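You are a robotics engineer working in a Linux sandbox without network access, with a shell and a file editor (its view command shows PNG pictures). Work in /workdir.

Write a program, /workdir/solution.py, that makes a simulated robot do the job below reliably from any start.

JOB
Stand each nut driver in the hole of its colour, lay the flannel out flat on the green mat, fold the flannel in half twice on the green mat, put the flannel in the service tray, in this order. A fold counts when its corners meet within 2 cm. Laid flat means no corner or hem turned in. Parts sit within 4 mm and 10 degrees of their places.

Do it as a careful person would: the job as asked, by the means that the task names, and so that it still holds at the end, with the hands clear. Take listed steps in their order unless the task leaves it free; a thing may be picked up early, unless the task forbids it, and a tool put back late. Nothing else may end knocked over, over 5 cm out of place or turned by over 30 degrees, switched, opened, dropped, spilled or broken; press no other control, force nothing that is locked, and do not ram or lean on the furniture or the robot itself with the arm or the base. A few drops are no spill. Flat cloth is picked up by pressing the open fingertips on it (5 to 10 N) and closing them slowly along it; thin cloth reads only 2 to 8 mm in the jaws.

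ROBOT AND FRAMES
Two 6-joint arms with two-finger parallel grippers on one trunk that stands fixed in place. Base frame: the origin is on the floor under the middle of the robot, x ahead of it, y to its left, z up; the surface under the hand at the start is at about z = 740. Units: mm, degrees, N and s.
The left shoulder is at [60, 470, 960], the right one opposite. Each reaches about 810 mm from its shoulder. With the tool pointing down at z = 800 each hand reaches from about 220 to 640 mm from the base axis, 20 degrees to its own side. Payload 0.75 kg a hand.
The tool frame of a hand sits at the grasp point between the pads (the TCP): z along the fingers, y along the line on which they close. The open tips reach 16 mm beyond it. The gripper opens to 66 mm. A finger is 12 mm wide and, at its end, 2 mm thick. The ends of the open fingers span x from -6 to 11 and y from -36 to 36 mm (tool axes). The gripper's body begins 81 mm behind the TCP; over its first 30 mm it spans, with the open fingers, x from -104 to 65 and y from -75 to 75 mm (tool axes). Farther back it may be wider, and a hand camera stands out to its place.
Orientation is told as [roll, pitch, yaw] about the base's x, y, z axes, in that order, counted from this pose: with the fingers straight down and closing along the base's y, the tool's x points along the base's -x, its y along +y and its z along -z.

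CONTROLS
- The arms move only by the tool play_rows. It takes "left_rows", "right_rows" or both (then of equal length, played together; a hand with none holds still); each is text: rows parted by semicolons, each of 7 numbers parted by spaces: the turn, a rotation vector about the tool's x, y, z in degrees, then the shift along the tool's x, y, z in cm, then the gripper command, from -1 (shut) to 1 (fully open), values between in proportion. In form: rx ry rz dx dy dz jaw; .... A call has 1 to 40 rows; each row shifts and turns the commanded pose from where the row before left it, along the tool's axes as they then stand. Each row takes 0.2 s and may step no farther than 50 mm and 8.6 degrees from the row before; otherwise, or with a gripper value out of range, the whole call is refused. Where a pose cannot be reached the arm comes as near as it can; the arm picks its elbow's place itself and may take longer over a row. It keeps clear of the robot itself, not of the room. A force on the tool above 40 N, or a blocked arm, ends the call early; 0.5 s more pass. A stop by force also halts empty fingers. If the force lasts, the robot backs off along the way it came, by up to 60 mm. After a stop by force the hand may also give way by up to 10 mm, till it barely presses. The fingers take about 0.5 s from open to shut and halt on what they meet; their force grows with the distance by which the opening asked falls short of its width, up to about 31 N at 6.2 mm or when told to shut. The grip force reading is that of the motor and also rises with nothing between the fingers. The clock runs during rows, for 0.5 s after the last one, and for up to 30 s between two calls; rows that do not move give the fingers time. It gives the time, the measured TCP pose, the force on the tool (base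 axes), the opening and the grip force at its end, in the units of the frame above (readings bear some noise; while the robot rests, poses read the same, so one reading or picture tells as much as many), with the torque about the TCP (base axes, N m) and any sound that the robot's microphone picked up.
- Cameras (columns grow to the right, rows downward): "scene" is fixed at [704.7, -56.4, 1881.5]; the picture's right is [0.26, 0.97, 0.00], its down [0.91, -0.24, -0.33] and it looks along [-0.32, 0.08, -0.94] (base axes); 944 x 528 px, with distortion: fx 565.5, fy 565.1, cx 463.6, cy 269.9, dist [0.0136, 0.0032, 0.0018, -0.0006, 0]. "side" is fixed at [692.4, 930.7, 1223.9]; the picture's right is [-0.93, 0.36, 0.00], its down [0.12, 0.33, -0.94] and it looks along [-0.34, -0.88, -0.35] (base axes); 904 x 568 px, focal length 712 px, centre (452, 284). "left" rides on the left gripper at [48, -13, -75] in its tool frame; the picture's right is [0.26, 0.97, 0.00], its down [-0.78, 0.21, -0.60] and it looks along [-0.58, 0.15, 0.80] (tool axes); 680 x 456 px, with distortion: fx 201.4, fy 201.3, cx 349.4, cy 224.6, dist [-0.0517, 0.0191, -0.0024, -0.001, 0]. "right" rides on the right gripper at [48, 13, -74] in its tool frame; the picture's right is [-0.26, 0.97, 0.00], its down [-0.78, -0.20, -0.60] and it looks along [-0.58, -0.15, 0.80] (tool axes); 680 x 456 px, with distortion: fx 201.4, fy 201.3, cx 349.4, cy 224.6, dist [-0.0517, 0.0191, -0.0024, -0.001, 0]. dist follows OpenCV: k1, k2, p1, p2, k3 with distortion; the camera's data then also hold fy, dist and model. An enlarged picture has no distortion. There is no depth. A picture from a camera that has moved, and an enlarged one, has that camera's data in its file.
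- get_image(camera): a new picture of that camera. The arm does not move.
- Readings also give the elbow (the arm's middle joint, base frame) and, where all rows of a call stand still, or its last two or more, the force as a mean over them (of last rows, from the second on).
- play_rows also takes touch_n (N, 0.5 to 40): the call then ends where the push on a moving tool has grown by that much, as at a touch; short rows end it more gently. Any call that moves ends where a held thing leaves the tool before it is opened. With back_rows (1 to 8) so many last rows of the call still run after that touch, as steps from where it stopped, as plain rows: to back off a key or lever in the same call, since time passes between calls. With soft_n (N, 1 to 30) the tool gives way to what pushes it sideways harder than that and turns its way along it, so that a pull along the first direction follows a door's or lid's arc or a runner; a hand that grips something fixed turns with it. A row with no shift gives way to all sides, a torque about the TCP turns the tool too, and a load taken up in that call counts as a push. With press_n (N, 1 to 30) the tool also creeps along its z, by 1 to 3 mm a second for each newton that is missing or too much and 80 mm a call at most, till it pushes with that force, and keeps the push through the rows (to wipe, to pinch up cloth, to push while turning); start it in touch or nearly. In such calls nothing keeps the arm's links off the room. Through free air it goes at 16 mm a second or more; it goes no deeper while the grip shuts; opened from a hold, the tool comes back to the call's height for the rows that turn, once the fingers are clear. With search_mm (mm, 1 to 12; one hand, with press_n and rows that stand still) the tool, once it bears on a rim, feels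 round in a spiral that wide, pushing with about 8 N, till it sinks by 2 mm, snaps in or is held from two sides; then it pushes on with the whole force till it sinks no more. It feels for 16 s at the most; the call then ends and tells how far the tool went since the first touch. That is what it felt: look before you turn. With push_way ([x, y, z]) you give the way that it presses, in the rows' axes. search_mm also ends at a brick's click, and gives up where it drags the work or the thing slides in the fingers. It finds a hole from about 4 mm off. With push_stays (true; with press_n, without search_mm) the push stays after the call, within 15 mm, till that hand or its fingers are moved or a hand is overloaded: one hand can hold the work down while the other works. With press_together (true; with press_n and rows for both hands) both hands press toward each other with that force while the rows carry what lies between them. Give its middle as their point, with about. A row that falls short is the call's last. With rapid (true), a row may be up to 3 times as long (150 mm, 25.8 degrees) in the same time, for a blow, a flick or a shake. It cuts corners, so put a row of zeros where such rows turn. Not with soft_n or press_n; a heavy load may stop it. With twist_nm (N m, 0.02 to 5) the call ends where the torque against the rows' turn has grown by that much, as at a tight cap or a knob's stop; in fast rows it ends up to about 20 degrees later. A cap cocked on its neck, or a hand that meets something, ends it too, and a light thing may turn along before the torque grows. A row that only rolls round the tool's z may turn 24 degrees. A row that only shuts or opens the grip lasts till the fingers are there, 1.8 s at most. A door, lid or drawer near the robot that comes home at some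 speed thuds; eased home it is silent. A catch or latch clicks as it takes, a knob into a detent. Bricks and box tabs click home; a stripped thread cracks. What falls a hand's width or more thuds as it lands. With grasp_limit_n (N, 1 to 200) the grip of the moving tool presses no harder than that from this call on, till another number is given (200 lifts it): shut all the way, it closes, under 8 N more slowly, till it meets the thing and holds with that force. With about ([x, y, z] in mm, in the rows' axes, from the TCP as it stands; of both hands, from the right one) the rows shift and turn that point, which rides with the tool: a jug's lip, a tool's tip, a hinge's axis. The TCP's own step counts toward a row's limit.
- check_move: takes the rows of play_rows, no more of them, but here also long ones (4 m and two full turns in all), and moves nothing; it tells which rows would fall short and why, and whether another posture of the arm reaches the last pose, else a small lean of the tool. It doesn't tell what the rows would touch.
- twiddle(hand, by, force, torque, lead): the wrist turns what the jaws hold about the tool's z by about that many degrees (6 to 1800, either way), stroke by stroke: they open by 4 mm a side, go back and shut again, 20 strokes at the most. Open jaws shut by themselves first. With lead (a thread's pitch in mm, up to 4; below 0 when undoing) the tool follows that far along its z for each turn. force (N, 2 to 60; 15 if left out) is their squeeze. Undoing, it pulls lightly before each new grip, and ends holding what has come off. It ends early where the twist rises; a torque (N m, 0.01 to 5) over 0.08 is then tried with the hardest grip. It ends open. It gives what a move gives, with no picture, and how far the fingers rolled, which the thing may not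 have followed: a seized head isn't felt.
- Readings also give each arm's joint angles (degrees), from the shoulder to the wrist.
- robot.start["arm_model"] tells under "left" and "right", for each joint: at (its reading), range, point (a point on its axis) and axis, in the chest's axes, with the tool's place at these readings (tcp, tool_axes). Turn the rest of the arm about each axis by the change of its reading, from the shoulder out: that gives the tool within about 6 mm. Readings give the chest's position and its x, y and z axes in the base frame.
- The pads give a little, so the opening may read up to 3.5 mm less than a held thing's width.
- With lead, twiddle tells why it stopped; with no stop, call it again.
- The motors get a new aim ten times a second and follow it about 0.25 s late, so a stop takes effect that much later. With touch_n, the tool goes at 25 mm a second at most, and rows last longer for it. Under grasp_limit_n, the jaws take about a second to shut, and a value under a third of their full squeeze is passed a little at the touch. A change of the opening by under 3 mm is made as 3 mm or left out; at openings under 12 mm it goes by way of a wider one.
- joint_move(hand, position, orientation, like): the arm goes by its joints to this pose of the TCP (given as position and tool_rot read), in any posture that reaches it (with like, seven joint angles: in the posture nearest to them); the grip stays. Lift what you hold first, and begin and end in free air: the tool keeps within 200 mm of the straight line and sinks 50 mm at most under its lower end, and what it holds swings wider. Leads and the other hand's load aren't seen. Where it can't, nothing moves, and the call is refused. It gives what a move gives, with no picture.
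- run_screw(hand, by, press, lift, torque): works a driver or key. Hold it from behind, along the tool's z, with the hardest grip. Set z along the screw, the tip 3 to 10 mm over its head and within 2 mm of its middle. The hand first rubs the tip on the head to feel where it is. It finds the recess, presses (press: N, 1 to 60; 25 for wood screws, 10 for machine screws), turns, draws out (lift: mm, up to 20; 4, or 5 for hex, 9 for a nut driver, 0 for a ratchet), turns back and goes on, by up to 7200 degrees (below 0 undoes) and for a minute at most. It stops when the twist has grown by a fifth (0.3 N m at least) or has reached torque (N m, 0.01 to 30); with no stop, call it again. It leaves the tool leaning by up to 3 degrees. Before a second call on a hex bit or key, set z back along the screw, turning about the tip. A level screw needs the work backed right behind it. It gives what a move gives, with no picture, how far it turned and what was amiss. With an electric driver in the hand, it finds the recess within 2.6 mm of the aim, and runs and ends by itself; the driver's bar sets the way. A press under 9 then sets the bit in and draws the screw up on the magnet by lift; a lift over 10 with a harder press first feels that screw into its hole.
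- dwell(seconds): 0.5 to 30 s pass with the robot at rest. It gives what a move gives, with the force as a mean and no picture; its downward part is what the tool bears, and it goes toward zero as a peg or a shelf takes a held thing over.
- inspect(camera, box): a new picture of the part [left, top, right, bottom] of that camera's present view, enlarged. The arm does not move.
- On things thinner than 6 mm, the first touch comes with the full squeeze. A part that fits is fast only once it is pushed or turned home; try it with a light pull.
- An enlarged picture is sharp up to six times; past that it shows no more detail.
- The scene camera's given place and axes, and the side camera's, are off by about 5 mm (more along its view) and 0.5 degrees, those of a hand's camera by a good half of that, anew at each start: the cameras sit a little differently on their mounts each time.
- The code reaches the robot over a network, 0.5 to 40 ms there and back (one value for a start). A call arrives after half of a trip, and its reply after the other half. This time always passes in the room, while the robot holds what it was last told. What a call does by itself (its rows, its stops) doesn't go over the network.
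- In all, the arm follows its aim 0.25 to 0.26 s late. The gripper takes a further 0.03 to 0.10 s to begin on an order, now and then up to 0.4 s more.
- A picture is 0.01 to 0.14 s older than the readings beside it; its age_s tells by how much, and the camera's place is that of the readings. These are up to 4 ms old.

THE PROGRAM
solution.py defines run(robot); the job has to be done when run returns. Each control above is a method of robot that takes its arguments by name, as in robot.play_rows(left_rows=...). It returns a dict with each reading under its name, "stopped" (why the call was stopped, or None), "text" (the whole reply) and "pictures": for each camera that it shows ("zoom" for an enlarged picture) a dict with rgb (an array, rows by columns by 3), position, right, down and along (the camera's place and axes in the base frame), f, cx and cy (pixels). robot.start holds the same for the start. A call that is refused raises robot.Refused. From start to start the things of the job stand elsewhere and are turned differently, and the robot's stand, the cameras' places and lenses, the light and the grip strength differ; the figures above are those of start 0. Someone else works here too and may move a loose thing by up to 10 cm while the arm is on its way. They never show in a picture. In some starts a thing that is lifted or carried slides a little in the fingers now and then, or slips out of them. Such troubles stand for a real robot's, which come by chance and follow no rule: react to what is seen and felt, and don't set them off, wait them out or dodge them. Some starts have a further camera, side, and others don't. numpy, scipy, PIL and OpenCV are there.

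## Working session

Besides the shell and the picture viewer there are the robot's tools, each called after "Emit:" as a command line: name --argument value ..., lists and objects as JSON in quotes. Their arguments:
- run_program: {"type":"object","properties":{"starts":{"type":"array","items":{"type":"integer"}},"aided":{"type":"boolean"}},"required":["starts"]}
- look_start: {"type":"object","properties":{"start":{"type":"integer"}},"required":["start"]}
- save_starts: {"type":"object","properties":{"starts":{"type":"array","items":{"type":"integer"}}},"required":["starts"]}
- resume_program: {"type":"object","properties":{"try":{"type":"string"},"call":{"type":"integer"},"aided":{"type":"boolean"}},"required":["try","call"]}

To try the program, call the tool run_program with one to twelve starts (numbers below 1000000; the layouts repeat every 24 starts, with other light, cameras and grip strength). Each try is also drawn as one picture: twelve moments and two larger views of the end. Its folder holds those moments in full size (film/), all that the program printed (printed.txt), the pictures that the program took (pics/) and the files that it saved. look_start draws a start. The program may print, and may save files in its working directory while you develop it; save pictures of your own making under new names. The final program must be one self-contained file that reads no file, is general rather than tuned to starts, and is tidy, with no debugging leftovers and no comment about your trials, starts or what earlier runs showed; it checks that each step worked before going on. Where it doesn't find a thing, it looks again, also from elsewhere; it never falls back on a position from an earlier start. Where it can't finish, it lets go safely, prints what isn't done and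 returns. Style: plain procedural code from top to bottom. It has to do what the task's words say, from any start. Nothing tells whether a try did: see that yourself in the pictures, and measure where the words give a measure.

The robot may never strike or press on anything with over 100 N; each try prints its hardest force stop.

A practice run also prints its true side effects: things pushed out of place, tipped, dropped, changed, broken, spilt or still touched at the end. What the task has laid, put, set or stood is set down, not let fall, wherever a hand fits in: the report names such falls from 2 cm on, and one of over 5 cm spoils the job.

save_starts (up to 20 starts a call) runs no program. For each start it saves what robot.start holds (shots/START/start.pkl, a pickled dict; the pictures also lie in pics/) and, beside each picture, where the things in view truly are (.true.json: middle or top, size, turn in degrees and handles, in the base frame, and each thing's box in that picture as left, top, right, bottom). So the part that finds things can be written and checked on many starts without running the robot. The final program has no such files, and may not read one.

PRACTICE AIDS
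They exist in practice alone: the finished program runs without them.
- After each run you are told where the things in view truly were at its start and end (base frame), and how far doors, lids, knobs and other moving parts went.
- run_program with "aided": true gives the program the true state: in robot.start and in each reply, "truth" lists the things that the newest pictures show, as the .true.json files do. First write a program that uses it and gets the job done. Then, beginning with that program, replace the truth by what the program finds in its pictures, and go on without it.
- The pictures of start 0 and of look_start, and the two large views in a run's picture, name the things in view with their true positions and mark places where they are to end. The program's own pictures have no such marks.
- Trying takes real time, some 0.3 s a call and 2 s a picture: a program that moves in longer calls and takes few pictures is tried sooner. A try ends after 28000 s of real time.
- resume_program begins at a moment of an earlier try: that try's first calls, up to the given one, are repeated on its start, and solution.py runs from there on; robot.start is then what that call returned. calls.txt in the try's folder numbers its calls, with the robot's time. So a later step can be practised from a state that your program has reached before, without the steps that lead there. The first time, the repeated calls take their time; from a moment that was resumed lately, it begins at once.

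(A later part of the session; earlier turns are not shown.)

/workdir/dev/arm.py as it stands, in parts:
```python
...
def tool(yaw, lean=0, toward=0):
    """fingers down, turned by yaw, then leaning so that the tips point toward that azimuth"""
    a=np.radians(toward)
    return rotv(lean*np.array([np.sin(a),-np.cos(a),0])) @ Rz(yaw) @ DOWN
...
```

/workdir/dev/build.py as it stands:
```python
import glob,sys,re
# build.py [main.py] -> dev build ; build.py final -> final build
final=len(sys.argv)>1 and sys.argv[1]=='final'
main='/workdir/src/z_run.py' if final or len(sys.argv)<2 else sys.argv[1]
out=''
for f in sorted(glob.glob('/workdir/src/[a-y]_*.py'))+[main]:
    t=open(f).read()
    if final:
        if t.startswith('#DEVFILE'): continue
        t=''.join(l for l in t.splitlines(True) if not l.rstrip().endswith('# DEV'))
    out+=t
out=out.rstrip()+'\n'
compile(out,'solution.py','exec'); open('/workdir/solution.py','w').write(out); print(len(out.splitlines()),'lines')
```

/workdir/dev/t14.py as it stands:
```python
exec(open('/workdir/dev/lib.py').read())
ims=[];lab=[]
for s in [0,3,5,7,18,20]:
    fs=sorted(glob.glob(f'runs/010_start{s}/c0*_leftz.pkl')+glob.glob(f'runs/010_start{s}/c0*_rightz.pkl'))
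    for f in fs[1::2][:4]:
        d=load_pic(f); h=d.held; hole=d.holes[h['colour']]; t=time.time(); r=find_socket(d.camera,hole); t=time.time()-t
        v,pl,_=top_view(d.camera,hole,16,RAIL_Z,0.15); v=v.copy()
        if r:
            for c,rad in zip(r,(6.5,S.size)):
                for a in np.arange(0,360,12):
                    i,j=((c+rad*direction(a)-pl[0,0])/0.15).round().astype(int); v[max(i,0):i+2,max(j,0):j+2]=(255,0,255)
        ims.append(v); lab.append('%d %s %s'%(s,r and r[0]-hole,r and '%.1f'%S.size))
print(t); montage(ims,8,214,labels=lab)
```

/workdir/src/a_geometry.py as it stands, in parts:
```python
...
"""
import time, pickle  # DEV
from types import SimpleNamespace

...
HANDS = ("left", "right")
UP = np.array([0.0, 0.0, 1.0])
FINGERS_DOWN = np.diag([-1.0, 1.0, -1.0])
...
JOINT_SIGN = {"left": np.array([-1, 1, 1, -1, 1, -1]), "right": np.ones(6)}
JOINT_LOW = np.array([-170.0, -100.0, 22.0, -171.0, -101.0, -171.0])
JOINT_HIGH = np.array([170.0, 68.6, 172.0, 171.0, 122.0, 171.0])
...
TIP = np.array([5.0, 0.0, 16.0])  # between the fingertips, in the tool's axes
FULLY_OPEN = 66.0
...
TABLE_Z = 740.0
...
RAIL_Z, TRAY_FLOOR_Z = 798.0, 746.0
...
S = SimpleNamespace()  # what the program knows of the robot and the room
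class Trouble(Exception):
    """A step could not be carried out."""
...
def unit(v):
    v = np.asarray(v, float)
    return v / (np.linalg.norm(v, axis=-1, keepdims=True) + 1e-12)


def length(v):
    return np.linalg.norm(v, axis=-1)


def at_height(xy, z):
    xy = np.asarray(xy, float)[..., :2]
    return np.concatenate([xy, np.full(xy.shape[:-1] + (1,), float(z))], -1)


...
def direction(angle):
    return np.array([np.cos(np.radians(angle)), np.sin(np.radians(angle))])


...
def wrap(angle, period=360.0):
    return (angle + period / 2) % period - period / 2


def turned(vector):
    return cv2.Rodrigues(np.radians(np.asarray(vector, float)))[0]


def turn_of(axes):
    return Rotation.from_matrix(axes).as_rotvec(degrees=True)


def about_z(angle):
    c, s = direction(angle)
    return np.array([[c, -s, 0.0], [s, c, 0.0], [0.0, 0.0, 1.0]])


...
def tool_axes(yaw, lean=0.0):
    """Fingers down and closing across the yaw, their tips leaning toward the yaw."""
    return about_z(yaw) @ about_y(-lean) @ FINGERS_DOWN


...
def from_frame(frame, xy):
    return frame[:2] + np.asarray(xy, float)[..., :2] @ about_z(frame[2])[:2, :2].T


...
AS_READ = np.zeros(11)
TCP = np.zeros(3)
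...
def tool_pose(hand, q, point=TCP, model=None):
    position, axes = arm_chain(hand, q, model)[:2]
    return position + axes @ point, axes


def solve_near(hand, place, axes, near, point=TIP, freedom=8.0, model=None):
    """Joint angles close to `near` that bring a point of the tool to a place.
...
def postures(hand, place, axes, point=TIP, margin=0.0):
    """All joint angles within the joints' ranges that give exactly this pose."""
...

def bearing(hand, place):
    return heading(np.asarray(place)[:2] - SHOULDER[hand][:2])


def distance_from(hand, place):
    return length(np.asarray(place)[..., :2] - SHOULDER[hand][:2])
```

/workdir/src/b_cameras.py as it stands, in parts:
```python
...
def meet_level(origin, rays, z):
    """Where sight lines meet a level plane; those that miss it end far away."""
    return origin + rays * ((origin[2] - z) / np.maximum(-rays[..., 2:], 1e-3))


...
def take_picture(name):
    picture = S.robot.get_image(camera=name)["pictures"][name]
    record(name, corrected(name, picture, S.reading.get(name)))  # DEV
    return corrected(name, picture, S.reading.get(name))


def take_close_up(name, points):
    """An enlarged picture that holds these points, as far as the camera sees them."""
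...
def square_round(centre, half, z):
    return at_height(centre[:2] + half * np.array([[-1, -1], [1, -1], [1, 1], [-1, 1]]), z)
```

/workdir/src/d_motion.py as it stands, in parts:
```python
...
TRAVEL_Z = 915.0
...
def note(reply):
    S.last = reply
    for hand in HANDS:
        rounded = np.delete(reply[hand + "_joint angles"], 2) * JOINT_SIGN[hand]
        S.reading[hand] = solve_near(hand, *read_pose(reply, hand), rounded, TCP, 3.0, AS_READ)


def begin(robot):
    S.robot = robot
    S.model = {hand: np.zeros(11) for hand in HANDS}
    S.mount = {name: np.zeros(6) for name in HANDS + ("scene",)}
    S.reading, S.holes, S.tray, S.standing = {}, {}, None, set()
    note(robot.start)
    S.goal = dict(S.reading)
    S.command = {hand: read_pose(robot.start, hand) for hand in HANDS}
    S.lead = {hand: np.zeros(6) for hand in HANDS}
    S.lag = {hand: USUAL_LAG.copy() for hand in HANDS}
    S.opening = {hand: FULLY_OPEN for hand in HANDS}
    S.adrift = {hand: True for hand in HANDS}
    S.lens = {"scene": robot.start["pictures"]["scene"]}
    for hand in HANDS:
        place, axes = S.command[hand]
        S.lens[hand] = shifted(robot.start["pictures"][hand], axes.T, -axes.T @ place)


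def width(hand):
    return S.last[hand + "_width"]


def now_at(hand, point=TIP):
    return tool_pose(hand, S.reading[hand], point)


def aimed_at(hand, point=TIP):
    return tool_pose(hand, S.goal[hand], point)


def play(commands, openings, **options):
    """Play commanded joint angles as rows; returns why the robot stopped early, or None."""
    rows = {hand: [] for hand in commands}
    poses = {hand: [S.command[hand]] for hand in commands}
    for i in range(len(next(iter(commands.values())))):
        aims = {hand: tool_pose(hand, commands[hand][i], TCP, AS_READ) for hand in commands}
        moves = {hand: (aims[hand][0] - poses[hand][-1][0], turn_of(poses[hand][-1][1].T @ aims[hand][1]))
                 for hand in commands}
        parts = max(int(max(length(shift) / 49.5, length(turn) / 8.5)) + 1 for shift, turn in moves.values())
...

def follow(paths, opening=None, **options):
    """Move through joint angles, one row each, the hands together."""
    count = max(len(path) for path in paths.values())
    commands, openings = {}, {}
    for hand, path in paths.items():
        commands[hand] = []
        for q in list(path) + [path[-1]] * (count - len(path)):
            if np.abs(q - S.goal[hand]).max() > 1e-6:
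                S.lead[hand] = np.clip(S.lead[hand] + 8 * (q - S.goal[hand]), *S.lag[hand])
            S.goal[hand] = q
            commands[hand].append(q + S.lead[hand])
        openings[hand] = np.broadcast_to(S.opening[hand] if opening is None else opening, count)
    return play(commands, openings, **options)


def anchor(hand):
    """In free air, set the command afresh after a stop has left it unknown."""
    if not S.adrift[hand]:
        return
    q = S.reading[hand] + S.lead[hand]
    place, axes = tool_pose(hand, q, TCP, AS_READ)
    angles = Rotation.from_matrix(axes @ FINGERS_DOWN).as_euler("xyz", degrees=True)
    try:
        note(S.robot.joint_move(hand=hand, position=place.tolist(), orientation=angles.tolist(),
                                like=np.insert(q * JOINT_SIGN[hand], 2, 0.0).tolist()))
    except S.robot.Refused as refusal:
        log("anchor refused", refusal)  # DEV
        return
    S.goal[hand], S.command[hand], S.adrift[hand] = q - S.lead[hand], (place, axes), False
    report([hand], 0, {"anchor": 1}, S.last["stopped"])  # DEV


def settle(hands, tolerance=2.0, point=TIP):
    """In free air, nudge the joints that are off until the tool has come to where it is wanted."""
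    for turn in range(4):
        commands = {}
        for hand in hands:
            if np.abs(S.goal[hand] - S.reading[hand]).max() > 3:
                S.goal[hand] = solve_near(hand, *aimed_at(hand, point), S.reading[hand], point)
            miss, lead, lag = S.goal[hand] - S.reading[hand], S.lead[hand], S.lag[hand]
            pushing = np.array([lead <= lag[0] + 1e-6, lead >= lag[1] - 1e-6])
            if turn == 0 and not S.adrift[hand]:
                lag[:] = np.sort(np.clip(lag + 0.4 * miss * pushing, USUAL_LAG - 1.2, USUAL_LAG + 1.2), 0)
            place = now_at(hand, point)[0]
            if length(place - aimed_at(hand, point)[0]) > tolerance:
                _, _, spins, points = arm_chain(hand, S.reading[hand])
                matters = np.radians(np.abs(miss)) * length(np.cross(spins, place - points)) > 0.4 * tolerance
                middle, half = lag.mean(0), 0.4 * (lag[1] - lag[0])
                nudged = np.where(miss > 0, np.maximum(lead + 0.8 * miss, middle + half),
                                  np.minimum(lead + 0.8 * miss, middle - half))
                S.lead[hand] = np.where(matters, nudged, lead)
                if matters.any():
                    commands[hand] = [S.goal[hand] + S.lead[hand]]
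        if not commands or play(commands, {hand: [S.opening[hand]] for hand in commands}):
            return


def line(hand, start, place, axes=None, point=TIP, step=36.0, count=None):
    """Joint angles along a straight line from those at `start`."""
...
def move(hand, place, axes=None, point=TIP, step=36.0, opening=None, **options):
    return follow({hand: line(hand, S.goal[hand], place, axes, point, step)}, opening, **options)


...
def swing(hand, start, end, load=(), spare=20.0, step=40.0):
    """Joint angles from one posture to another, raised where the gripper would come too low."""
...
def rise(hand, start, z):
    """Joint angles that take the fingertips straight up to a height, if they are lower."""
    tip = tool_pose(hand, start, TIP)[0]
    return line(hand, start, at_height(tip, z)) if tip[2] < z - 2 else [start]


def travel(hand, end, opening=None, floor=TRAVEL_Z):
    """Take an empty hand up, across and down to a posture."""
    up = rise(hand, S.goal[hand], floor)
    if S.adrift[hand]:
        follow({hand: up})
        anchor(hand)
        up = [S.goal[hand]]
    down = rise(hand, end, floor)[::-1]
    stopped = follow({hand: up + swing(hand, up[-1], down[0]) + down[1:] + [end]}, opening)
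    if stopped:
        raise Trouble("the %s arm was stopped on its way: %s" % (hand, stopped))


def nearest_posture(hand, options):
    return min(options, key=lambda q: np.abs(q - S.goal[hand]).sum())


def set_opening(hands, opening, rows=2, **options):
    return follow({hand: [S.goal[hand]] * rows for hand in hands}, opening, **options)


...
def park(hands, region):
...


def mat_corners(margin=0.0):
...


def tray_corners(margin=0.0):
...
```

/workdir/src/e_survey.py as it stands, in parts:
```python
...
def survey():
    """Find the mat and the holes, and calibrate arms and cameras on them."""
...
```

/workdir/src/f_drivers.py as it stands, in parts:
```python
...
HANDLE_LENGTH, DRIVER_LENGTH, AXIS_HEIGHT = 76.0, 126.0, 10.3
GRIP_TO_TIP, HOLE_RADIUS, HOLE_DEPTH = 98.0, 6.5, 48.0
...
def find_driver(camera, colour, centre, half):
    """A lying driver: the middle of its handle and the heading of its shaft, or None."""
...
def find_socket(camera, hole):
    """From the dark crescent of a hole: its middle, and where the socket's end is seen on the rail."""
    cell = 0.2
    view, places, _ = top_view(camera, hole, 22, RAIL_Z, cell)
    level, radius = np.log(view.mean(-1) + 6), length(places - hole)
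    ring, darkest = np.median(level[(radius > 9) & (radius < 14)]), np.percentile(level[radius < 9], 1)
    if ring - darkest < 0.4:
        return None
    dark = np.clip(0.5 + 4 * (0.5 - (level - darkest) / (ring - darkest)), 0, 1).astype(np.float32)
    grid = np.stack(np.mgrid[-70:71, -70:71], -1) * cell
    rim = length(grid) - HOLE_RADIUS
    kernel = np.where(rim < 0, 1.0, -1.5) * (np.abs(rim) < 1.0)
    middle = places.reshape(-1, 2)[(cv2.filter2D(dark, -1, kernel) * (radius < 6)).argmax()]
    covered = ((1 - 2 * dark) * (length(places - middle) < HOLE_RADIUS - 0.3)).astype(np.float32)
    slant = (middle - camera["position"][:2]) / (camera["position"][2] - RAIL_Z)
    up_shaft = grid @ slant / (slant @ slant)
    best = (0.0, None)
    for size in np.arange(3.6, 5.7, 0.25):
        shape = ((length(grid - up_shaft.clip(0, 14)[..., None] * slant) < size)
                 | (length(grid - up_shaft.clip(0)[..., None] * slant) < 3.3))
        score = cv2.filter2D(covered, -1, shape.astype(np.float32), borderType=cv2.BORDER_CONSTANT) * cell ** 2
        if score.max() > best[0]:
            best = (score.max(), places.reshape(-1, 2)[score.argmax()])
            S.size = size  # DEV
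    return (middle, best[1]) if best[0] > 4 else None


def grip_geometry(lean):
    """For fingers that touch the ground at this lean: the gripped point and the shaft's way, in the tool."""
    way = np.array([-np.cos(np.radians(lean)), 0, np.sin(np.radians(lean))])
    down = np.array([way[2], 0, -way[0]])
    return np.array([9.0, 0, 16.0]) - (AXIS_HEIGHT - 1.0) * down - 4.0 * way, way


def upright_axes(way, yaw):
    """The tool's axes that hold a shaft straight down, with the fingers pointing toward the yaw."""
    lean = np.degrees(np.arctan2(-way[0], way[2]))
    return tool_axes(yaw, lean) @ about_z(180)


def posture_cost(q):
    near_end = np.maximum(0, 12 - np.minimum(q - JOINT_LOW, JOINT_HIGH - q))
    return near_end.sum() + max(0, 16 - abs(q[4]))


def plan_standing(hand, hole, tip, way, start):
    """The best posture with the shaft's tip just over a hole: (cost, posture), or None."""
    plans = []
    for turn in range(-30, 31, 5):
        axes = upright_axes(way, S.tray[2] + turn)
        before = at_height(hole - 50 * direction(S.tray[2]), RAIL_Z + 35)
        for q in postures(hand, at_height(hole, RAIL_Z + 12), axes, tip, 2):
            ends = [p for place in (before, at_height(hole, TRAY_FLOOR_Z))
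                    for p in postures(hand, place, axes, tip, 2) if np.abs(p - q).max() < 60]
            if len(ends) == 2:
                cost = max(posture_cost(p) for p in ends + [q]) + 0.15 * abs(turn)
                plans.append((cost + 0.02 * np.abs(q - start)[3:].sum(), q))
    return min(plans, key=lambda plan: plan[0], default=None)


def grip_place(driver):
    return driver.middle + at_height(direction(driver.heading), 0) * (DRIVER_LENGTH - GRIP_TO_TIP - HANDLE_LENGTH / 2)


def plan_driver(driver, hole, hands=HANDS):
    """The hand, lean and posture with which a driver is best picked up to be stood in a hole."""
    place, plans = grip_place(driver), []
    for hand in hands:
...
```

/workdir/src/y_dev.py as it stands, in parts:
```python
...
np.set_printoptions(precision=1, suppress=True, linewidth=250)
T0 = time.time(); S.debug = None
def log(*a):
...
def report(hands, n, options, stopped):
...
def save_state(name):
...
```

View /workdir/dev/v.jpg

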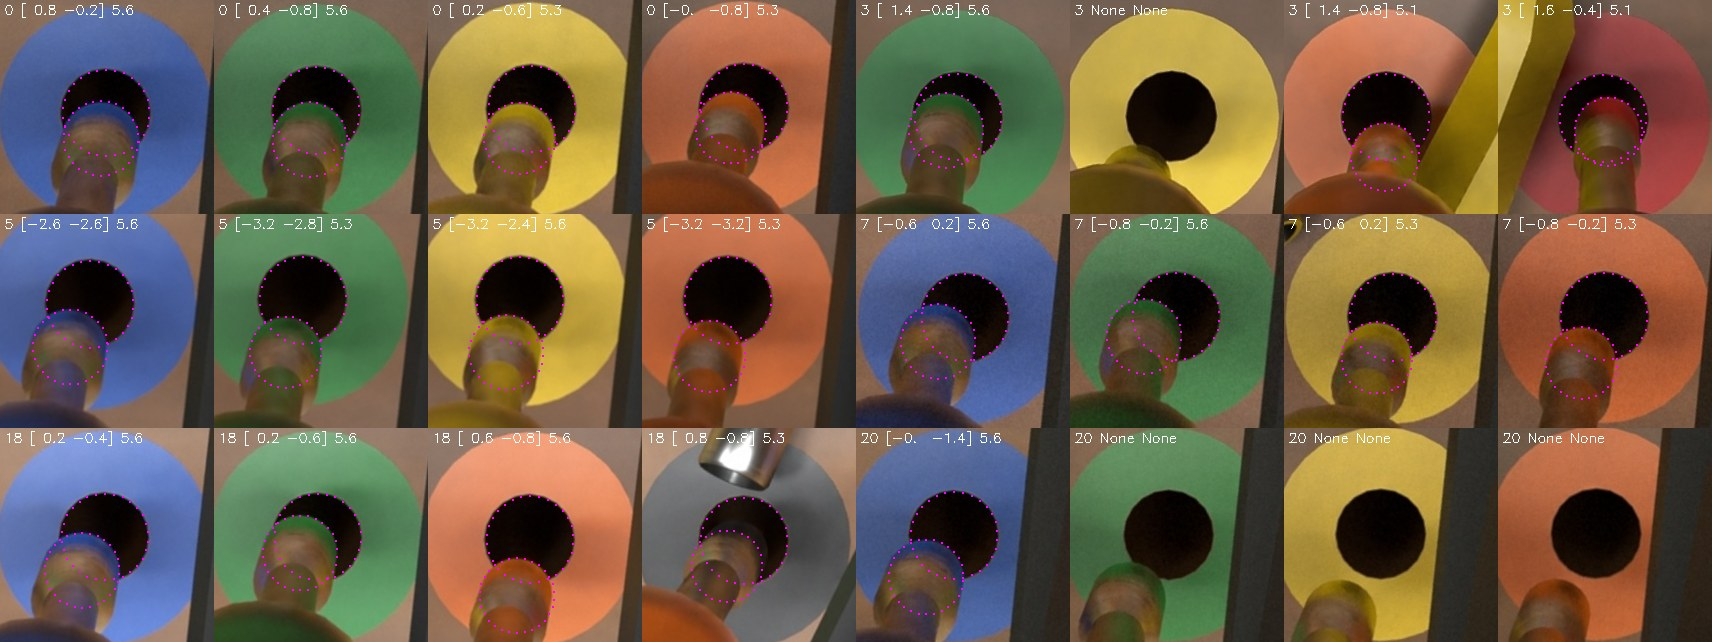

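```bash
cd /workdir; python3 - <<'EOF'
def sub(f,a,b):
    t=open(f).read(); assert t.count(a)==1,(f,a,t.count(a)); open(f,'w').write(t.replace(a,b))
f='src/f_drivers.py'
sub(f,'np.log(view.mean(-1) + 6), length','np.log(view @ [0.15, 0.35, 0.5] + 5), length')
sub(f,'0.5 + 4 * (0.5 - (level','0.5 + 4 * (0.42 - (level')
sub(f,'''    best = (0.0, None)
    for size in np.arange(3.6, 5.7, 0.25):''','''    best = (4.0, middle + 11 * unit(slant))
    for size in np.arange(3.9, 5.7, 0.25):''')
sub(f,'    return (middle, best[1]) if best[0] > 4 else None\n','    return middle, best[1]\n')
t=open(f).read(); i=t.index('def grip_geometry'); open(f,'w').write(t[:i]+'''def grip_geometry(lean):
    """For fingers that touch the ground at this lean: the gripped point and the shaft's way, in the tool."""
    way = np.array([-np.cos(np.radians(lean)), 0, np.sin(np.radians(lean))])
    down = np.array([way[2], 0, -way[0]])
    return np.array([5.0 + np.clip(lean / 6, -4, 4), 0, 16.0]) - (AXIS_HEIGHT - 1.0) * down - 4.0 * way, way


def upright_axes(way, yaw):
    """The tool's axes that hold a shaft straight down, with the fingers pointing toward the yaw."""
    lean = np.degrees(np.arctan2(-way[0], way[2]))
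    return tool_axes(yaw, lean) @ about_z(180)


def posture_cost(q):
    near_end = np.maximum(0, 12 - np.minimum(q - JOINT_LOW, JOINT_HIGH - q))
    return near_end.sum() + max(0, 16 - abs(q[4]))


def plan_standing(hand, hole, tip, way, start):
    """The best posture with the shaft's tip just over a hole: (cost, posture), or None."""
    plans = []
    for turn in range(-30, 31, 5):
        axes = upright_axes(way, S.tray[2] + turn)
        before = at_height(hole - 50 * direction(S.tray[2]), RAIL_Z + 35)
        for q in postures(hand, at_height(hole, RAIL_Z + 12), axes, tip, 2):
            ends = [p for place in (before, at_height(hole, TRAY_FLOOR_Z))
                    for p in postures(hand, place, axes, tip, 2) if np.abs(p - q).max() < 60]
            if len(ends) == 2:
                cost = max(posture_cost(p) for p in ends + [q]) + 0.15 * abs(turn)
                plans.append((cost + 0.02 * np.abs(q - start)[3:].sum(), q))
    return min(plans, key=lambda plan: plan[0], default=None)


def grip_place(driver):
    return driver.middle + at_height(direction(driver.heading), 0) * (DRIVER_LENGTH - GRIP_TO_TIP - HANDLE_LENGTH / 2)


def free_slot(colour):
    """Where in the tray a driver can lie, pointing at the rail, well away from the others."""
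    slots = from_frame(S.tray, [[-166, y] for y in range(-115, 116, 23)])
    others = [driver.middle[:2] + along * direction(driver.heading) for name, driver in S.lying.items()
              if driver and name != colour for along in (-30, 10, 50, 85)]
    room = [min([length(other - slot - along * direction(S.tray[2])) for other in others for along in (-30, 10, 50, 85)]
                + [70.0]) - 0.02 * length(slot - S.tray[:2]) for slot in slots]
    return SimpleNamespace(middle=at_height(slots[np.argmax(room)], TRAY_FLOOR_Z + AXIS_HEIGHT), heading=S.tray[2])


def grips(driver, leans, rolls):
    """The ways in which the hands can grip a lying driver."""
    for hand in HANDS:
        for lean in leans:
            for roll in rolls:
                point, way = grip_geometry(lean)
                axes = tool_axes(driver.heading + roll, lean)
                for q in postures(hand, grip_place(driver), axes, point, 1):
                    yield SimpleNamespace(hand=hand, lean=lean, roll=roll, point=point, posture=q,
                                          way=way * (-1 if roll else 1),
                                          cost=0.5 * posture_cost(q) + 0.02 * distance_from(hand, driver.middle))


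def plan_grip(driver, colour):
    """The best grip for standing a driver in its hole or, failing that, for laying it handier."""
    plans = []
    for grip in grips(driver, (26, 22, 30, 34, 18), [0]):
        standing = plan_standing(grip.hand, S.holes[colour], grip.point + GRIP_TO_TIP * grip.way, grip.way, grip.posture)
        if standing:
            grip.cost, grip.stands = grip.cost + standing[0] + 0.4 * abs(grip.lean - 26), True
            plans.append(grip)
    for grip in () if plans else grips(driver, (0, 15, -15, 30, -30, 42), [0, 180]):
        if laying_posture(grip, free_slot(colour)) is not None:
            grip.cost, grip.stands = grip.cost + 0.1 * abs(grip.lean), False
            plans.append(grip)
    return min(plans, key=lambda grip: grip.cost, default=None)


def laying_posture(grip, slot):
    for turn in (0, 20, -20, 45, -45):
        options = postures(grip.hand, grip_place(slot), tool_axes(slot.heading + grip.roll + turn, grip.lean), grip.point)
        if options:
            return nearest_posture(grip.hand, options)
    return None


''')

f='src/d_motion.py'
t=open(f).read(); i=t.index('def play('); j=t.index('def follow(')
open(f,'w').write(t[:i]+'''def go_by_joints(hand, q):
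    """Command joint angles outright, which needs no straight path; returns whether that worked."""
    place, axes = tool_pose(hand, q, TCP, AS_READ)
    angles = Rotation.from_matrix(axes @ FINGERS_DOWN).as_euler("xyz", degrees=True)
    try:
        note(S.robot.joint_move(hand=hand, position=place.tolist(), orientation=angles.tolist(),
                                like=np.insert(q * JOINT_SIGN[hand], 2, 0.0).tolist()))
    except S.robot.Refused as refusal:
        log("joint move refused", refusal)  # DEV
        return False
    S.command[hand], S.adrift[hand] = (place, axes), bool(S.last["stopped"])
    report([hand], 0, {"joints": 1}, S.last["stopped"])  # DEV
    return not S.adrift[hand]


def bulge(hand, q):
    """How far the fingertips stray from the straight line when the joints go to these angles."""
    ends = [tool_pose(hand, angles, TIP)[0] for angles in (S.reading[hand], q, (S.reading[hand] + q) / 2)]
    return length(ends[2] - (ends[0] + ends[1]) / 2)


def rows_for(commands, openings):
    """Rows of text, the pose that each leaves commanded and the command that each belongs to."""
    rows, poses, sources = {hand: [] for hand in commands}, {hand: [S.command[hand]] for hand in commands}, []
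    for i in range(len(next(iter(commands.values())))):
        aims = {hand: tool_pose(hand, commands[hand][i], TCP, AS_READ) for hand in commands}
        moves = {hand: (aims[hand][0] - poses[hand][-1][0], turn_of(poses[hand][-1][1].T @ aims[hand][1]))
                 for hand in commands}
        parts = max(int(max(length(shift) / 49.5, length(turn) / 8.5)) + 1 for shift, turn in moves.values())
        sources += [i] * parts
        for hand, (shift, turn) in moves.items():
            for _ in range(parts):
                place, axes = poses[hand][-1]
                jaw = 2 * openings[hand][i] / FULLY_OPEN - 1
                rows[hand].append(" ".join("%.4f" % v for v in (*turn / parts, *axes.T @ shift / parts / 10, jaw)))
                poses[hand].append((place + shift / parts, axes @ turned(turn / parts)))
    return rows, poses, sources


def play(commands, openings, **options):
    """Play commanded joint angles as rows; returns why the robot stopped early, or None."""
    rows, poses, sources = rows_for(commands, openings)
    for first in range(0, len(sources), 40):
        note(S.robot.play_rows(**{hand + "_rows": "; ".join(rows[hand][first:first + 40]) for hand in rows}, **options))
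        stopped, short = S.last["stopped"], re.search(r"row (\\d+)[^()]*short", S.last["text"])
        for hand in commands:
            S.command[hand] = poses[hand][min(first + 40, len(sources))]
            S.opening[hand] = openings[hand][-1]
        report(commands, len(sources), options, stopped or (short and "fell short"))  # DEV
        if short and not stopped:
            i = sources[first + int(short.group(1)) - 1]
            if all(bulge(hand, commands[hand][i]) < 15 and go_by_joints(hand, commands[hand][i]) for hand in commands):
                rest = [{hand: values[hand][i + 1:] for hand in commands} for values in (commands, openings)]
                return play(*rest, **options)
            stopped = "out of reach"
        if stopped or "press_n" in options:
            for hand in commands:
                axes = S.command[hand][1]
                S.goal[hand] = S.reading[hand]
                place, read_axes = tool_pose(hand, S.goal[hand] + S.lead[hand], TCP, AS_READ)
                S.command[hand] = (place, axes if length(turn_of(axes.T @ read_axes)) < 3 else read_axes)
                S.adrift[hand] = True
        if stopped:
            return stopped
    return None


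'''+t[j:])
t=open(f).read(); i=t.index('def anchor('); j=t.index('def settle(')
open(f,'w').write(t[:i]+'''def anchor(hand):
    """In free air, set the command afresh after a stop has left it unknown."""
    q = S.reading[hand]
    if S.adrift[hand] and go_by_joints(hand, q + S.lead[hand]):
        S.goal[hand] = q


'''+t[j:])
t=open(f).read(); i=t.index('def travel('); j=t.index('def nearest_posture(')
open(f,'w').write(t[:i]+'''def travel(hand, end, opening=None, floor=TRAVEL_Z):
    """Take an empty hand up, across and down to a posture."""
    for attempt in range(3):
        up = rise(hand, S.goal[hand], floor + 60 * attempt)
        down = rise(hand, end, floor + 60 * attempt)[::-1]
        if S.adrift[hand]:
            follow({hand: up})
            anchor(hand)
            up = [S.goal[hand]]
        if attempt == 2 and go_by_joints(hand, down[0]):
            S.goal[hand], up = down[0], down[:1]
        stopped = follow({hand: up + swing(hand, up[-1], down[0]) + down[1:] + [end]}, opening)
        if not stopped:
            if np.abs(S.reading[hand] - end).max() > 12 and bulge(hand, end) < 25:
                go_by_joints(hand, end + S.lead[hand])
            return
    raise Trouble("the %s arm was stopped on its way: %s" % (hand, stopped))


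'''+t[j:])
sub('src/a_geometry.py','import time, pickle  # DEV\n','import re\nimport time, pickle  # DEV\n')
sub(f,'S.reading, S.holes, S.tray, S.standing = {}, {}, None, set()','S.reading, S.holes, S.tray, S.standing, S.lying = {}, {}, None, set(), {}')
EOF
cat > src/g_standing.py <<'EOF'
def look_for_drivers():
    """Look from above for all drivers that don't stand yet."""
    park(HANDS, tray_corners(60))
    camera = take_close_up("scene", tray_corners(30))
    S.lying = {colour: find_driver(camera, colour, from_frame(S.tray, [-130, 0]), 190)
               for colour in COLOURS if colour not in S.standing}
    log("lying", {c: d and np.r_[d.middle, d.heading] for c, d in S.lying.items()})  # DEV


def search_driver(colour):
    """Look for a lying driver in the tray and round it, from above and then with the hands."""
    look_for_drivers()
    driver = S.lying[colour]
    for x, y in ((0, 0), (0, -1), (1, 0), (0, 1), (1, -1), (1, 1)):
        centre = from_frame(S.tray, [-130 + 220 * x, 220 * y])
        driver = driver or find_driver(take_close_up("scene", square_round(centre, 220, TABLE_Z)), colour, centre, 150)
    for x, y in ((-170, 0), (-170, -90), (-170, 90), (-80, 0), (-80, -90), (-80, 90), (-130, -230), (80, 0)):
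        centre = from_frame(S.tray, [x, y])
        hand = min(HANDS, key=lambda hand: distance_from(hand, centre))
        options = postures(hand, at_height(centre, 900), tool_axes(bearing(hand, centre), -5), margin=2)
        if options and not driver:
            park([other_hand(hand)], mat_corners())
            travel(hand, max(options, key=lambda q: q[4]), FULLY_OPEN)
            driver = find_driver(take_picture(hand), colour, centre, 110)
    return driver


def pick_up_driver(colour):
    """Grip a driver by its handle and lift it; returns the grip, or None."""
    driver = S.lying.get(colour)
    for _ in range(4):
        driver = driver or search_driver(colour)
        grip = driver and plan_grip(driver, colour)
        if not grip:
            return None
        hand, axes = grip.hand, tool_axes(driver.heading + grip.roll, grip.lean)
        park([other_hand(hand)], mat_corners())
        above = grip_place(driver) + 65 * UP + at_height(20 * unit(axes[:2, 0]), 0)
        travel(hand, line(hand, grip.posture, above, point=grip.point)[-1], FULLY_OPEN, 835)
        camera = take_picture(hand)
        expected, driver = driver, find_driver(camera, colour, driver.middle, 40)
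        log("look", colour, expected, driver and np.r_[driver.middle - expected.middle, driver.heading])  # DEV
        if driver and length(driver.middle - expected.middle) < 12 and abs(wrap(driver.heading - expected.heading)) < 10:
            break
    else:
        return None
    S.lying[colour] = None
    place, axes = grip_place(driver), tool_axes(driver.heading + grip.roll, grip.lean)
    move(hand, place + 28 * UP, axes, grip.point, 12, 38.0)
    settle([hand], 2.0, grip.point)
    move(hand, place, axes, grip.point, 5, touch_n=14)
    if now_at(hand, grip.point)[0][2] < place[2] + 7:
        set_opening([hand], 0.0, 1)
        set_opening([hand], 0.0, 2)
    place, axes = now_at(hand, TCP)
    grip.way = axes.T @ at_height(direction(driver.heading), 0)
    grip.tip = axes.T @ (driver.middle - place) + (DRIVER_LENGTH - HANDLE_LENGTH / 2) * grip.way
    grip.way[1] = grip.tip[1] = 0.0
    S.held = dict(vars(grip), colour=colour)  # DEV
    if not holds_driver(hand):
        set_opening([hand], 38.0)
    move(hand, aimed_at(hand)[0] + 50 * UP, step=15)
    anchor(hand)
    return grip if holds_driver(hand) else None


def holds_driver(hand):
    return 16 < width(hand) < 27


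def carry_driver(grip, end):
    """Swing a held driver to a posture; returns whether it is there and still held."""
    load = [grip.tip, grip.tip - DRIVER_LENGTH * grip.way]
    for _ in range(3):
        stopped = follow({grip.hand: swing(grip.hand, S.goal[grip.hand], end, load, 12, 30)})
        if not stopped or not holds_driver(grip.hand):
            break
        move(grip.hand, aimed_at(grip.hand)[0] + 30 * UP, step=15)
        anchor(grip.hand)
    return not stopped and holds_driver(grip.hand)


def lay_driver(colour, grip):
    """Set a held driver down in the tray, to be gripped afresh."""
    hand, low = grip.hand, laying_posture(grip, free_slot(colour))
    low = grip.posture if low is None else low
    place, axes = tool_pose(hand, low, grip.point)
    if carry_driver(grip, line(hand, low, place + 55 * UP, point=grip.point)[-1]):
        move(hand, place + 25 * UP, axes, grip.point, 10)
        move(hand, place + 2 * UP, axes, grip.point, 5, touch_n=14)
    set_opening([hand], 38.0)
    move(hand, aimed_at(hand)[0] + 50 * UP, step=15)


def lower_onto(hand, place, axes, tip):
    """Come down to a place with every joint from the same side each time, so that misses repeat."""
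    high = line(hand, S.goal[hand], place + 11 * UP, axes, tip, 12)
    end = solve_near(hand, place, axes, high[-1], tip)
    back = high[-1] - end
    back = np.where(back < -0.05, -1, 1) * np.maximum(np.abs(back), 0.35)
    return follow({hand: high + [end + share * back for share in (1, 1, 0.7, 0.4, 0.15, 0)]})


def enter_hole(grip, hole, axes):
    """Bring the socket over a hole by sight and try it; returns whether it went in."""
    hand, aim, tries = grip.hand, hole.copy(), 0
    for look in range(10):
        lower_onto(hand, at_height(aim, RAIL_Z + 4), axes, grip.tip)
        camera = take_close_up(hand, square_round(hole, 26, RAIL_Z))
        seen = holds_driver(hand) and find_socket(camera, hole)
        if not seen:
            return False
        ray = unit(at_height(seen[1], RAIL_Z) - camera["position"])
        miss = seen[0] - meet_level(camera["position"], ray, now_at(hand, grip.tip)[0][2])[:2]
        log("socket", "hole", seen[0] - hole, "miss", miss, "tip", now_at(hand, grip.tip)[0] - at_height(hole, RAIL_Z), S.size)  # DEV
        if length(miss) > 0.8 + 0.1 * look:
            aim = aim + miss
            if length(aim - hole) > 13:
                return False
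            continue
        move(hand, at_height(aim, RAIL_Z - 13), axes, grip.tip, 4)
        height = now_at(hand, grip.tip)[0][2] - RAIL_Z
        log("tried", height, now_at(hand, grip.tip)[0] - aimed_at(hand, grip.tip)[0])  # DEV
        if height < -9.5:
            return True
        take_close_up(hand, square_round(hole, 26, RAIL_Z))  # DEV
        grip.tip, tries = grip.tip + 0.6 * (height + 1) * grip.way, tries + 1
        if tries == 3:
            break
    return False


def stand_driver(colour, grip):
    """Stand a held driver in its hole and let go; returns whether it was let go in the hole."""
    hand, hole = grip.hand, S.holes[colour]
    plan = plan_standing(hand, hole, grip.tip, grip.way, S.goal[hand])
    if plan is None:
        return False
    axes, before = tool_pose(hand, plan[1])[1], at_height(hole - 50 * direction(S.tray[2]), RAIL_Z + 35)
    if not carry_driver(grip, line(hand, plan[1], before, axes, grip.tip)[-1]):
        return False
    move(hand, at_height(hole, RAIL_Z + 22), axes, grip.tip, 12)
    if enter_hole(grip, hole, axes):
        move(hand, at_height(aimed_at(hand, grip.tip)[0], RAIL_Z - HOLE_DEPTH + 3), axes, grip.tip, 6)
        tip = now_at(hand, grip.tip)[0]
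        log("deep", tip - at_height(hole, RAIL_Z), tip - aimed_at(hand, grip.tip)[0])  # DEV
        take_close_up(hand, square_round(hole, 30, RAIL_Z))  # DEV
        if tip[2] < RAIL_Z - HOLE_DEPTH + 14 and length(tip - aimed_at(hand, grip.tip)[0]) < 11:
            set_opening([hand], 40.0)
            move(hand, aimed_at(hand)[0] - 55 * axes[:, 2], step=15)
            S.standing.add(colour)
            return True
    move(hand, at_height(aimed_at(hand, grip.tip)[0], RAIL_Z + 30), axes, grip.tip, 8)
    anchor(hand)
    move(hand, before, axes, grip.tip, 12)
    return False


def stand_drivers():
    look_for_drivers()
    for _ in range(5):
        for colour in COLOURS:
            grip = colour not in S.standing and pick_up_driver(colour)
            if grip and not (grip.stands and stand_driver(colour, grip)):
                log("FAILED", colour, width(grip.hand))  # DEV
                if holds_driver(grip.hand):
                    lay_driver(colour, grip)
                look_for_drivers()
        if len(S.standing) == len(COLOURS):
            return


EOF
python3 - <<'EOF'
f='/workdir/src/a_geometry.py'
t=open(f).read(); t=t.replace('def bearing(hand','''def other_hand(hand):
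    return HANDS[1 - HANDS.index(hand)]


def bearing(hand'''); open(f,'w').write(t)
EOF
sed -i 's/^T0 = time.time(); S.debug = None/T0 = time.time(); S.debug = None; S.size = 0/' src/y_dev.py
cat > dev/m2.py <<'EOF'
def run(robot):
    begin(robot); survey(); save_state("surveyed")
    stand_drivers()
    park(HANDS, tray_corners(60))
    take_close_up("scene", tray_corners(30))
    log("RESULT", [(o['name'][:3],o['centre'][1:],o['tilt']) for o in S.truth if 'driver' in o['name']])
    save_state("stood")
EOF
python3 dev/build.py dev/m2.py; python3 dev/t14.py
```

```text
1308 lines
0.04593682289123535
```

Emit:
run_program --starts '[0,3,5,14,18,20]' --aided true

```text
start 0: the program ran to its end; ended at 278 s after 173 calls; force stops 0; side effects: none; picture: runs/011_start0/film.png
truly, at the start (base frame, mm): service tray middle [413.0, 282.0, 769.0], turned -90.0 degrees; red nut driver middle [393.0, 213.0, 756.0], turned -90.0 degrees; orange nut driver middle [393.0, 397.0, 756.0], turned -90.0 degrees; yellow nut driver middle [393.0, 167.0, 756.0], turned -90.0 degrees; green nut driver middle [393.0, 305.0, 756.0], turned -90.0 degrees; blue nut driver middle [394.0, 351.0, 756.0], turned -90.0 degrees; black nut driver middle [393.0, 259.0, 756.0], turned -90.0 degrees; flannel middle [411.0, -124.0, 763.0], its own corners [[483.0, -144.0, 743.0], [396.0, -236.0, 744.0], [305.0, -163.0, 741.0], [476.0, -35.0, 741.0]], 19% lying open; green mat top [440.0, -128.0, 740.0], turned -90.0 degrees; service tray top [392.0, 282.0, 746.0], turned -90.0 degrees
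truly, at the end (base frame, mm): service tray middle [413.0, 282.0, 769.0], turned -90.0 degrees; red nut driver middle [533.0, 411.0, 813.0], turned 95.0 degrees; orange nut driver middle [532.0, 360.0, 813.0], turned 89.0 degrees; yellow nut driver middle [533.0, 307.0, 813.0], turned 91.0 degrees; green nut driver middle [533.0, 255.0, 813.0], turned 90.0 degrees; blue nut driver middle [533.0, 203.0, 813.0], turned 91.0 degrees; black nut driver middle [534.0, 152.0, 813.0], turned 91.0 degrees; flannel middle [411.0, -124.0, 763.0], its own corners [[483.0, -144.0, 743.0], [396.0, -236.0, 744.0], [305.0, -163.0, 741.0], [476.0, -35.0, 741.0]], 19% lying open; green mat top [440.0, -128.0, 740.0], turned -90.0 degrees; service tray top [392.0, 282.0, 746.0], turned -90.0 degrees; folded blue work t-shirt middle [463.0, 621.0, 769.0], turned -89.0 degrees; folded blue work t-shirt middle [480.0, 626.0, 749.0], turned -91.0 degrees

start 3: the program ran to its end; ended at 262 s after 160 calls; force stops 0; side effects: none; picture: runs/011_start3/film.png
truly, at the start (base frame, mm): service tray middle [463.0, 332.0, 769.0], turned -90.0 degrees; red nut driver middle [444.0, 263.0, 756.0], turned -90.0 degrees; orange nut driver middle [443.0, 447.0, 756.0], turned -90.0 degrees; yellow nut driver middle [443.0, 217.0, 756.0], turned -90.0 degrees; green nut driver middle [443.0, 355.0, 756.0], turned -90.0 degrees; blue nut driver middle [444.0, 401.0, 756.0], turned -90.0 degrees; black nut driver middle [443.0, 309.0, 756.0], turned -90.0 degrees; flannel middle [478.0, -79.0, 763.0], its own corners [[552.0, -91.0, 741.0], [474.0, -187.0, 743.0], [370.0, -134.0, 741.0], [547.0, 18.0, 741.0]], 20% lying open; green mat top [490.0, -78.0, 740.0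], turned -90.0 degrees; service tray top [442.0, 332.0, 746.0], turned -90.0 degrees
truly, at the end (base frame, mm): service tray middle [463.0, 332.0, 769.0], turned -90.0 degrees; red nut driver middle [584.0, 464.0, 813.0], turned 81.0 degrees; orange nut driver middle [583.0, 410.0, 813.0], turned 96.0 degrees; yellow nut driver middle [584.0, 358.0, 813.0], turned 90.0 degrees; green nut driver middle [582.0, 308.0, 813.0], turned 92.0 degrees; blue nut driver middle [583.0, 255.0, 813.0], turned 90.0 degrees; black nut driver middle [584.0, 202.0, 813.0], turned 90.0 degrees; flannel middle [478.0, -79.0, 763.0], its own corners [[552.0, -91.0, 741.0], [474.0, -187.0, 743.0], [370.0, -134.0, 741.0], [547.0, 18.0, 741.0]], 20% lying open; green mat top [490.0, -78.0, 740.0], turned -90.0 degrees; service tray top [442.0, 332.0, 746.0], turned -90.0 degrees; folded blue work t-shirt middle [514.0, 671.0, 769.0], turned -89.0 degrees; folded blue work t-shirt middle [531.0, 676.0, 749.0], turned -91.0 degrees

start 5: the program ran to its end; ended at 362 s after 221 calls; force stops 0; side effects: none; picture: runs/011_start5/film.png
truly, at the start (base frame, mm): service tray middle [513.0, 232.0, 769.0], turned -90.0 degrees; red nut driver middle [494.0, 163.0, 756.0], turned -90.0 degrees; orange nut driver middle [493.0, 347.0, 756.0], turned -90.0 degrees; yellow nut driver middle [493.0, 117.0, 756.0], turned -90.0 degrees; green nut driver middle [493.0, 255.0, 756.0], turned -90.0 degrees; blue nut driver middle [494.0, 301.0, 756.0], turned -90.0 degrees; black nut driver middle [493.0, 209.0, 756.0], turned -90.0 degrees; flannel middle [542.0, -197.0, 764.0], its own corners [[618.0, -202.0, 741.0], [539.0, -300.0, 741.0], [455.0, -277.0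, 743.0], [613.0, -91.0, 741.0]], 19% lying open; green mat top [540.0, -178.0, 740.0], turned -90.0 degrees; service tray top [492.0, 232.0, 746.0], turned -90.0 degrees
truly, at the end (base frame, mm): service tray middle [513.0, 232.0, 769.0], turned -90.0 degrees; red nut driver middle [634.0, 363.0, 813.0], turned 91.0 degrees; orange nut driver middle [635.0, 309.0, 813.0], turned 90.0 degrees; yellow nut driver middle [633.0, 258.0, 813.0], turned 91.0 degrees; green nut driver middle [634.0, 206.0, 813.0], turned 90.0 degrees; blue nut driver middle [633.0, 154.0, 813.0], turned 89.0 degrees; black nut driver middle [493.0, 209.0, 756.0], turned -90.0 degrees; flannel middle [542.0, -197.0, 764.0], its own corners [[618.0, -202.0, 741.0], [539.0, -300.0, 741.0], [455.0, -277.0, 743.0], [613.0, -91.0, 741.0]], 19% lying open; service tray top [492.0, 232.0, 746.0], turned -90.0 degrees; folded blue work t-shirt middle [564.0, 571.0, 769.0], turned -89.0 degrees; folded blue work t-shirt middle [581.0, 576.0, 749.0], turned -91.0 degrees

start 14: the program ran to its end; ended at 398 s after 245 calls; force stops 0; side effects: none; picture: runs/011_start14/film.png
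truly, at the start (base frame, mm): service tray middle [363.0, 432.0, 769.0], turned -90.0 degrees; red nut driver middle [344.0, 363.0, 756.0], turned -90.0 degrees; orange nut driver middle [343.0, 547.0, 756.0], turned -90.0 degrees; yellow nut driver middle [343.0, 317.0, 756.0], turned -90.0 degrees; green nut driver middle [343.0, 455.0, 756.0], turned -90.0 degrees; blue nut driver middle [344.0, 501.0, 756.0], turned -90.0 degrees; black nut driver middle [343.0, 409.0, 756.0], turned -90.0 degrees; flannel middle [311.0, 74.0, 761.0], its own corners [[391.0, 57.0, 741.0], [316.0, -38.0, 742.0], [217.0, -1.0, 741.0], [365.0, 175.0, 741.0]], 20% lying open; green mat top [390.0, 22.0, 740.0], turned -90.0 degrees; service tray top [342.0, 432.0, 746.0], turned -90.0 degrees
truly, at the end (base frame, mm): service tray middle [363.0, 432.0, 769.0], turned -90.0 degrees; red nut driver middle [482.0, 563.0, 813.0], turned 92.0 degrees; orange nut driver middle [484.0, 511.0, 813.0], turned 108.0 degrees; yellow nut driver middle [486.0, 459.0, 813.0], turned 75.0 degrees; green nut driver middle [482.0, 407.0, 813.0], turned 94.0 degrees; blue nut driver middle [483.0, 353.0, 813.0], turned 90.0 degrees; black nut driver middle [343.0, 409.0, 756.0], turned -90.0 degrees; flannel middle [311.0, 74.0, 761.0], its own corners [[391.0, 57.0, 741.0], [316.0, -38.0, 742.0], [217.0, -1.0, 741.0], [365.0, 175.0, 741.0]], 20% lying open; green mat top [390.0, 22.0, 740.0], turned -90.0 degrees; service tray top [342.0, 432.0, 746.0], turned -90.0 degrees

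start 18: the program ran to its end; ended at 290 s after 184 calls; force stops 0; side effects: none; picture: runs/011_start18/film.png
truly, at the start (base frame, mm): service tray middle [463.0, 132.0, 769.0], turned -90.0 degrees; red nut driver middle [444.0, 63.0, 756.0], turned -90.0 degrees; orange nut driver middle [443.0, 247.0, 756.0], turned -90.0 degrees; yellow nut driver middle [443.0, 17.0, 756.0], turned -90.0 degrees; green nut driver middle [443.0, 155.0, 756.0], turned -90.0 degrees; blue nut driver middle [444.0, 201.0, 756.0], turned -90.0 degrees; black nut driver middle [443.0, 109.0, 756.0], turned -90.0 degrees; flannel middle [480.0, -239.0, 760.0], its own corners [[552.0, -243.0, 749.0], [490.0, -348.0, 742.0], [416.0, -321.0, 741.0], [529.0, -154.0, 741.0]], 18% lying open; green mat top [490.0, -278.0, 740.0], turned -90.0 degrees; service tray top [442.0, 132.0, 746.0], turned -90.0 degrees
truly, at the end (base frame, mm): service tray middle [463.0, 132.0, 769.0], turned -90.0 degrees; red nut driver middle [584.0, 262.0, 813.0], turned 91.0 degrees; orange nut driver middle [583.0, 210.0, 813.0], turned 91.0 degrees; yellow nut driver middle [583.0, 156.0, 813.0], turned 92.0 degrees; green nut driver middle [584.0, 104.0, 813.0], turned 89.0 degrees; blue nut driver middle [584.0, 54.0, 813.0], turned 88.0 degrees; black nut driver middle [584.0, 1.0, 813.0], turned 72.0 degrees; flannel middle [480.0, -239.0, 760.0], its own corners [[552.0, -243.0, 749.0], [490.0, -348.0, 742.0], [416.0, -321.0, 741.0], [529.0, -154.0, 741.0]], 18% lying open; service tray top [442.0, 132.0, 746.0], turned -90.0 degrees; folded blue work t-shirt middle [514.0, 471.0, 769.0], turned -89.0 degrees; folded blue work t-shirt middle [531.0, 476.0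, 749.0], turned -91.0 degrees

start 20: the program ran to its end; ended at 298 s after 187 calls; force stops 0; side effects: none; picture: runs/011_start20/film.png
truly, at the start (base frame, mm): service tray middle [413.0, 132.0, 769.0], turned -90.0 degrees; red nut driver middle [394.0, 63.0, 756.0], turned -90.0 degrees; orange nut driver middle [393.0, 247.0, 756.0], turned -90.0 degrees; yellow nut driver middle [393.0, 17.0, 756.0], turned -90.0 degrees; green nut driver middle [393.0, 155.0, 756.0], turned -90.0 degrees; blue nut driver middle [394.0, 201.0, 756.0], turned -90.0 degrees; black nut driver middle [393.0, 109.0, 756.0], turned -90.0 degrees; flannel middle [436.0, -191.0, 760.0], its own corners [[512.0, -189.0, 749.0], [458.0, -301.0, 748.0], [345.0, -271.0, 741.0], [474.0, -127.0, 742.0]], 18% lying open; green mat top [440.0, -278.0, 740.0], turned -90.0 degrees; service tray top [392.0, 132.0, 746.0], turned -90.0 degrees
truly, at the end (base frame, mm): service tray middle [413.0, 132.0, 769.0], turned -90.0 degrees; red nut driver middle [532.0, 261.0, 813.0], turned 90.0 degrees; orange nut driver middle [535.0, 209.0, 813.0], turned 90.0 degrees; yellow nut driver middle [534.0, 160.0, 813.0], turned 87.0 degrees; green nut driver middle [532.0, 107.0, 813.0], turned 89.0 degrees; blue nut driver middle [534.0, 53.0, 813.0], turned 92.0 degrees; black nut driver middle [533.0, 3.0, 813.0], turned 84.0 degrees; flannel middle [436.0, -191.0, 760.0], its own corners [[512.0, -189.0, 749.0], [458.0, -301.0, 748.0], [345.0, -271.0, 741.0], [474.0, -127.0, 742.0]], 18% lying open; green mat top [440.0, -278.0, 740.0], turned -90.0 degrees; service tray top [392.0, 132.0, 746.0], turned -90.0 degrees; folded blue work t-shirt middle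 [464.0, 471.0, 769.0], turned -89.0 degrees; folded blue work t-shirt middle [481.0, 476.0, 749.0], turned -91.0 degrees
```

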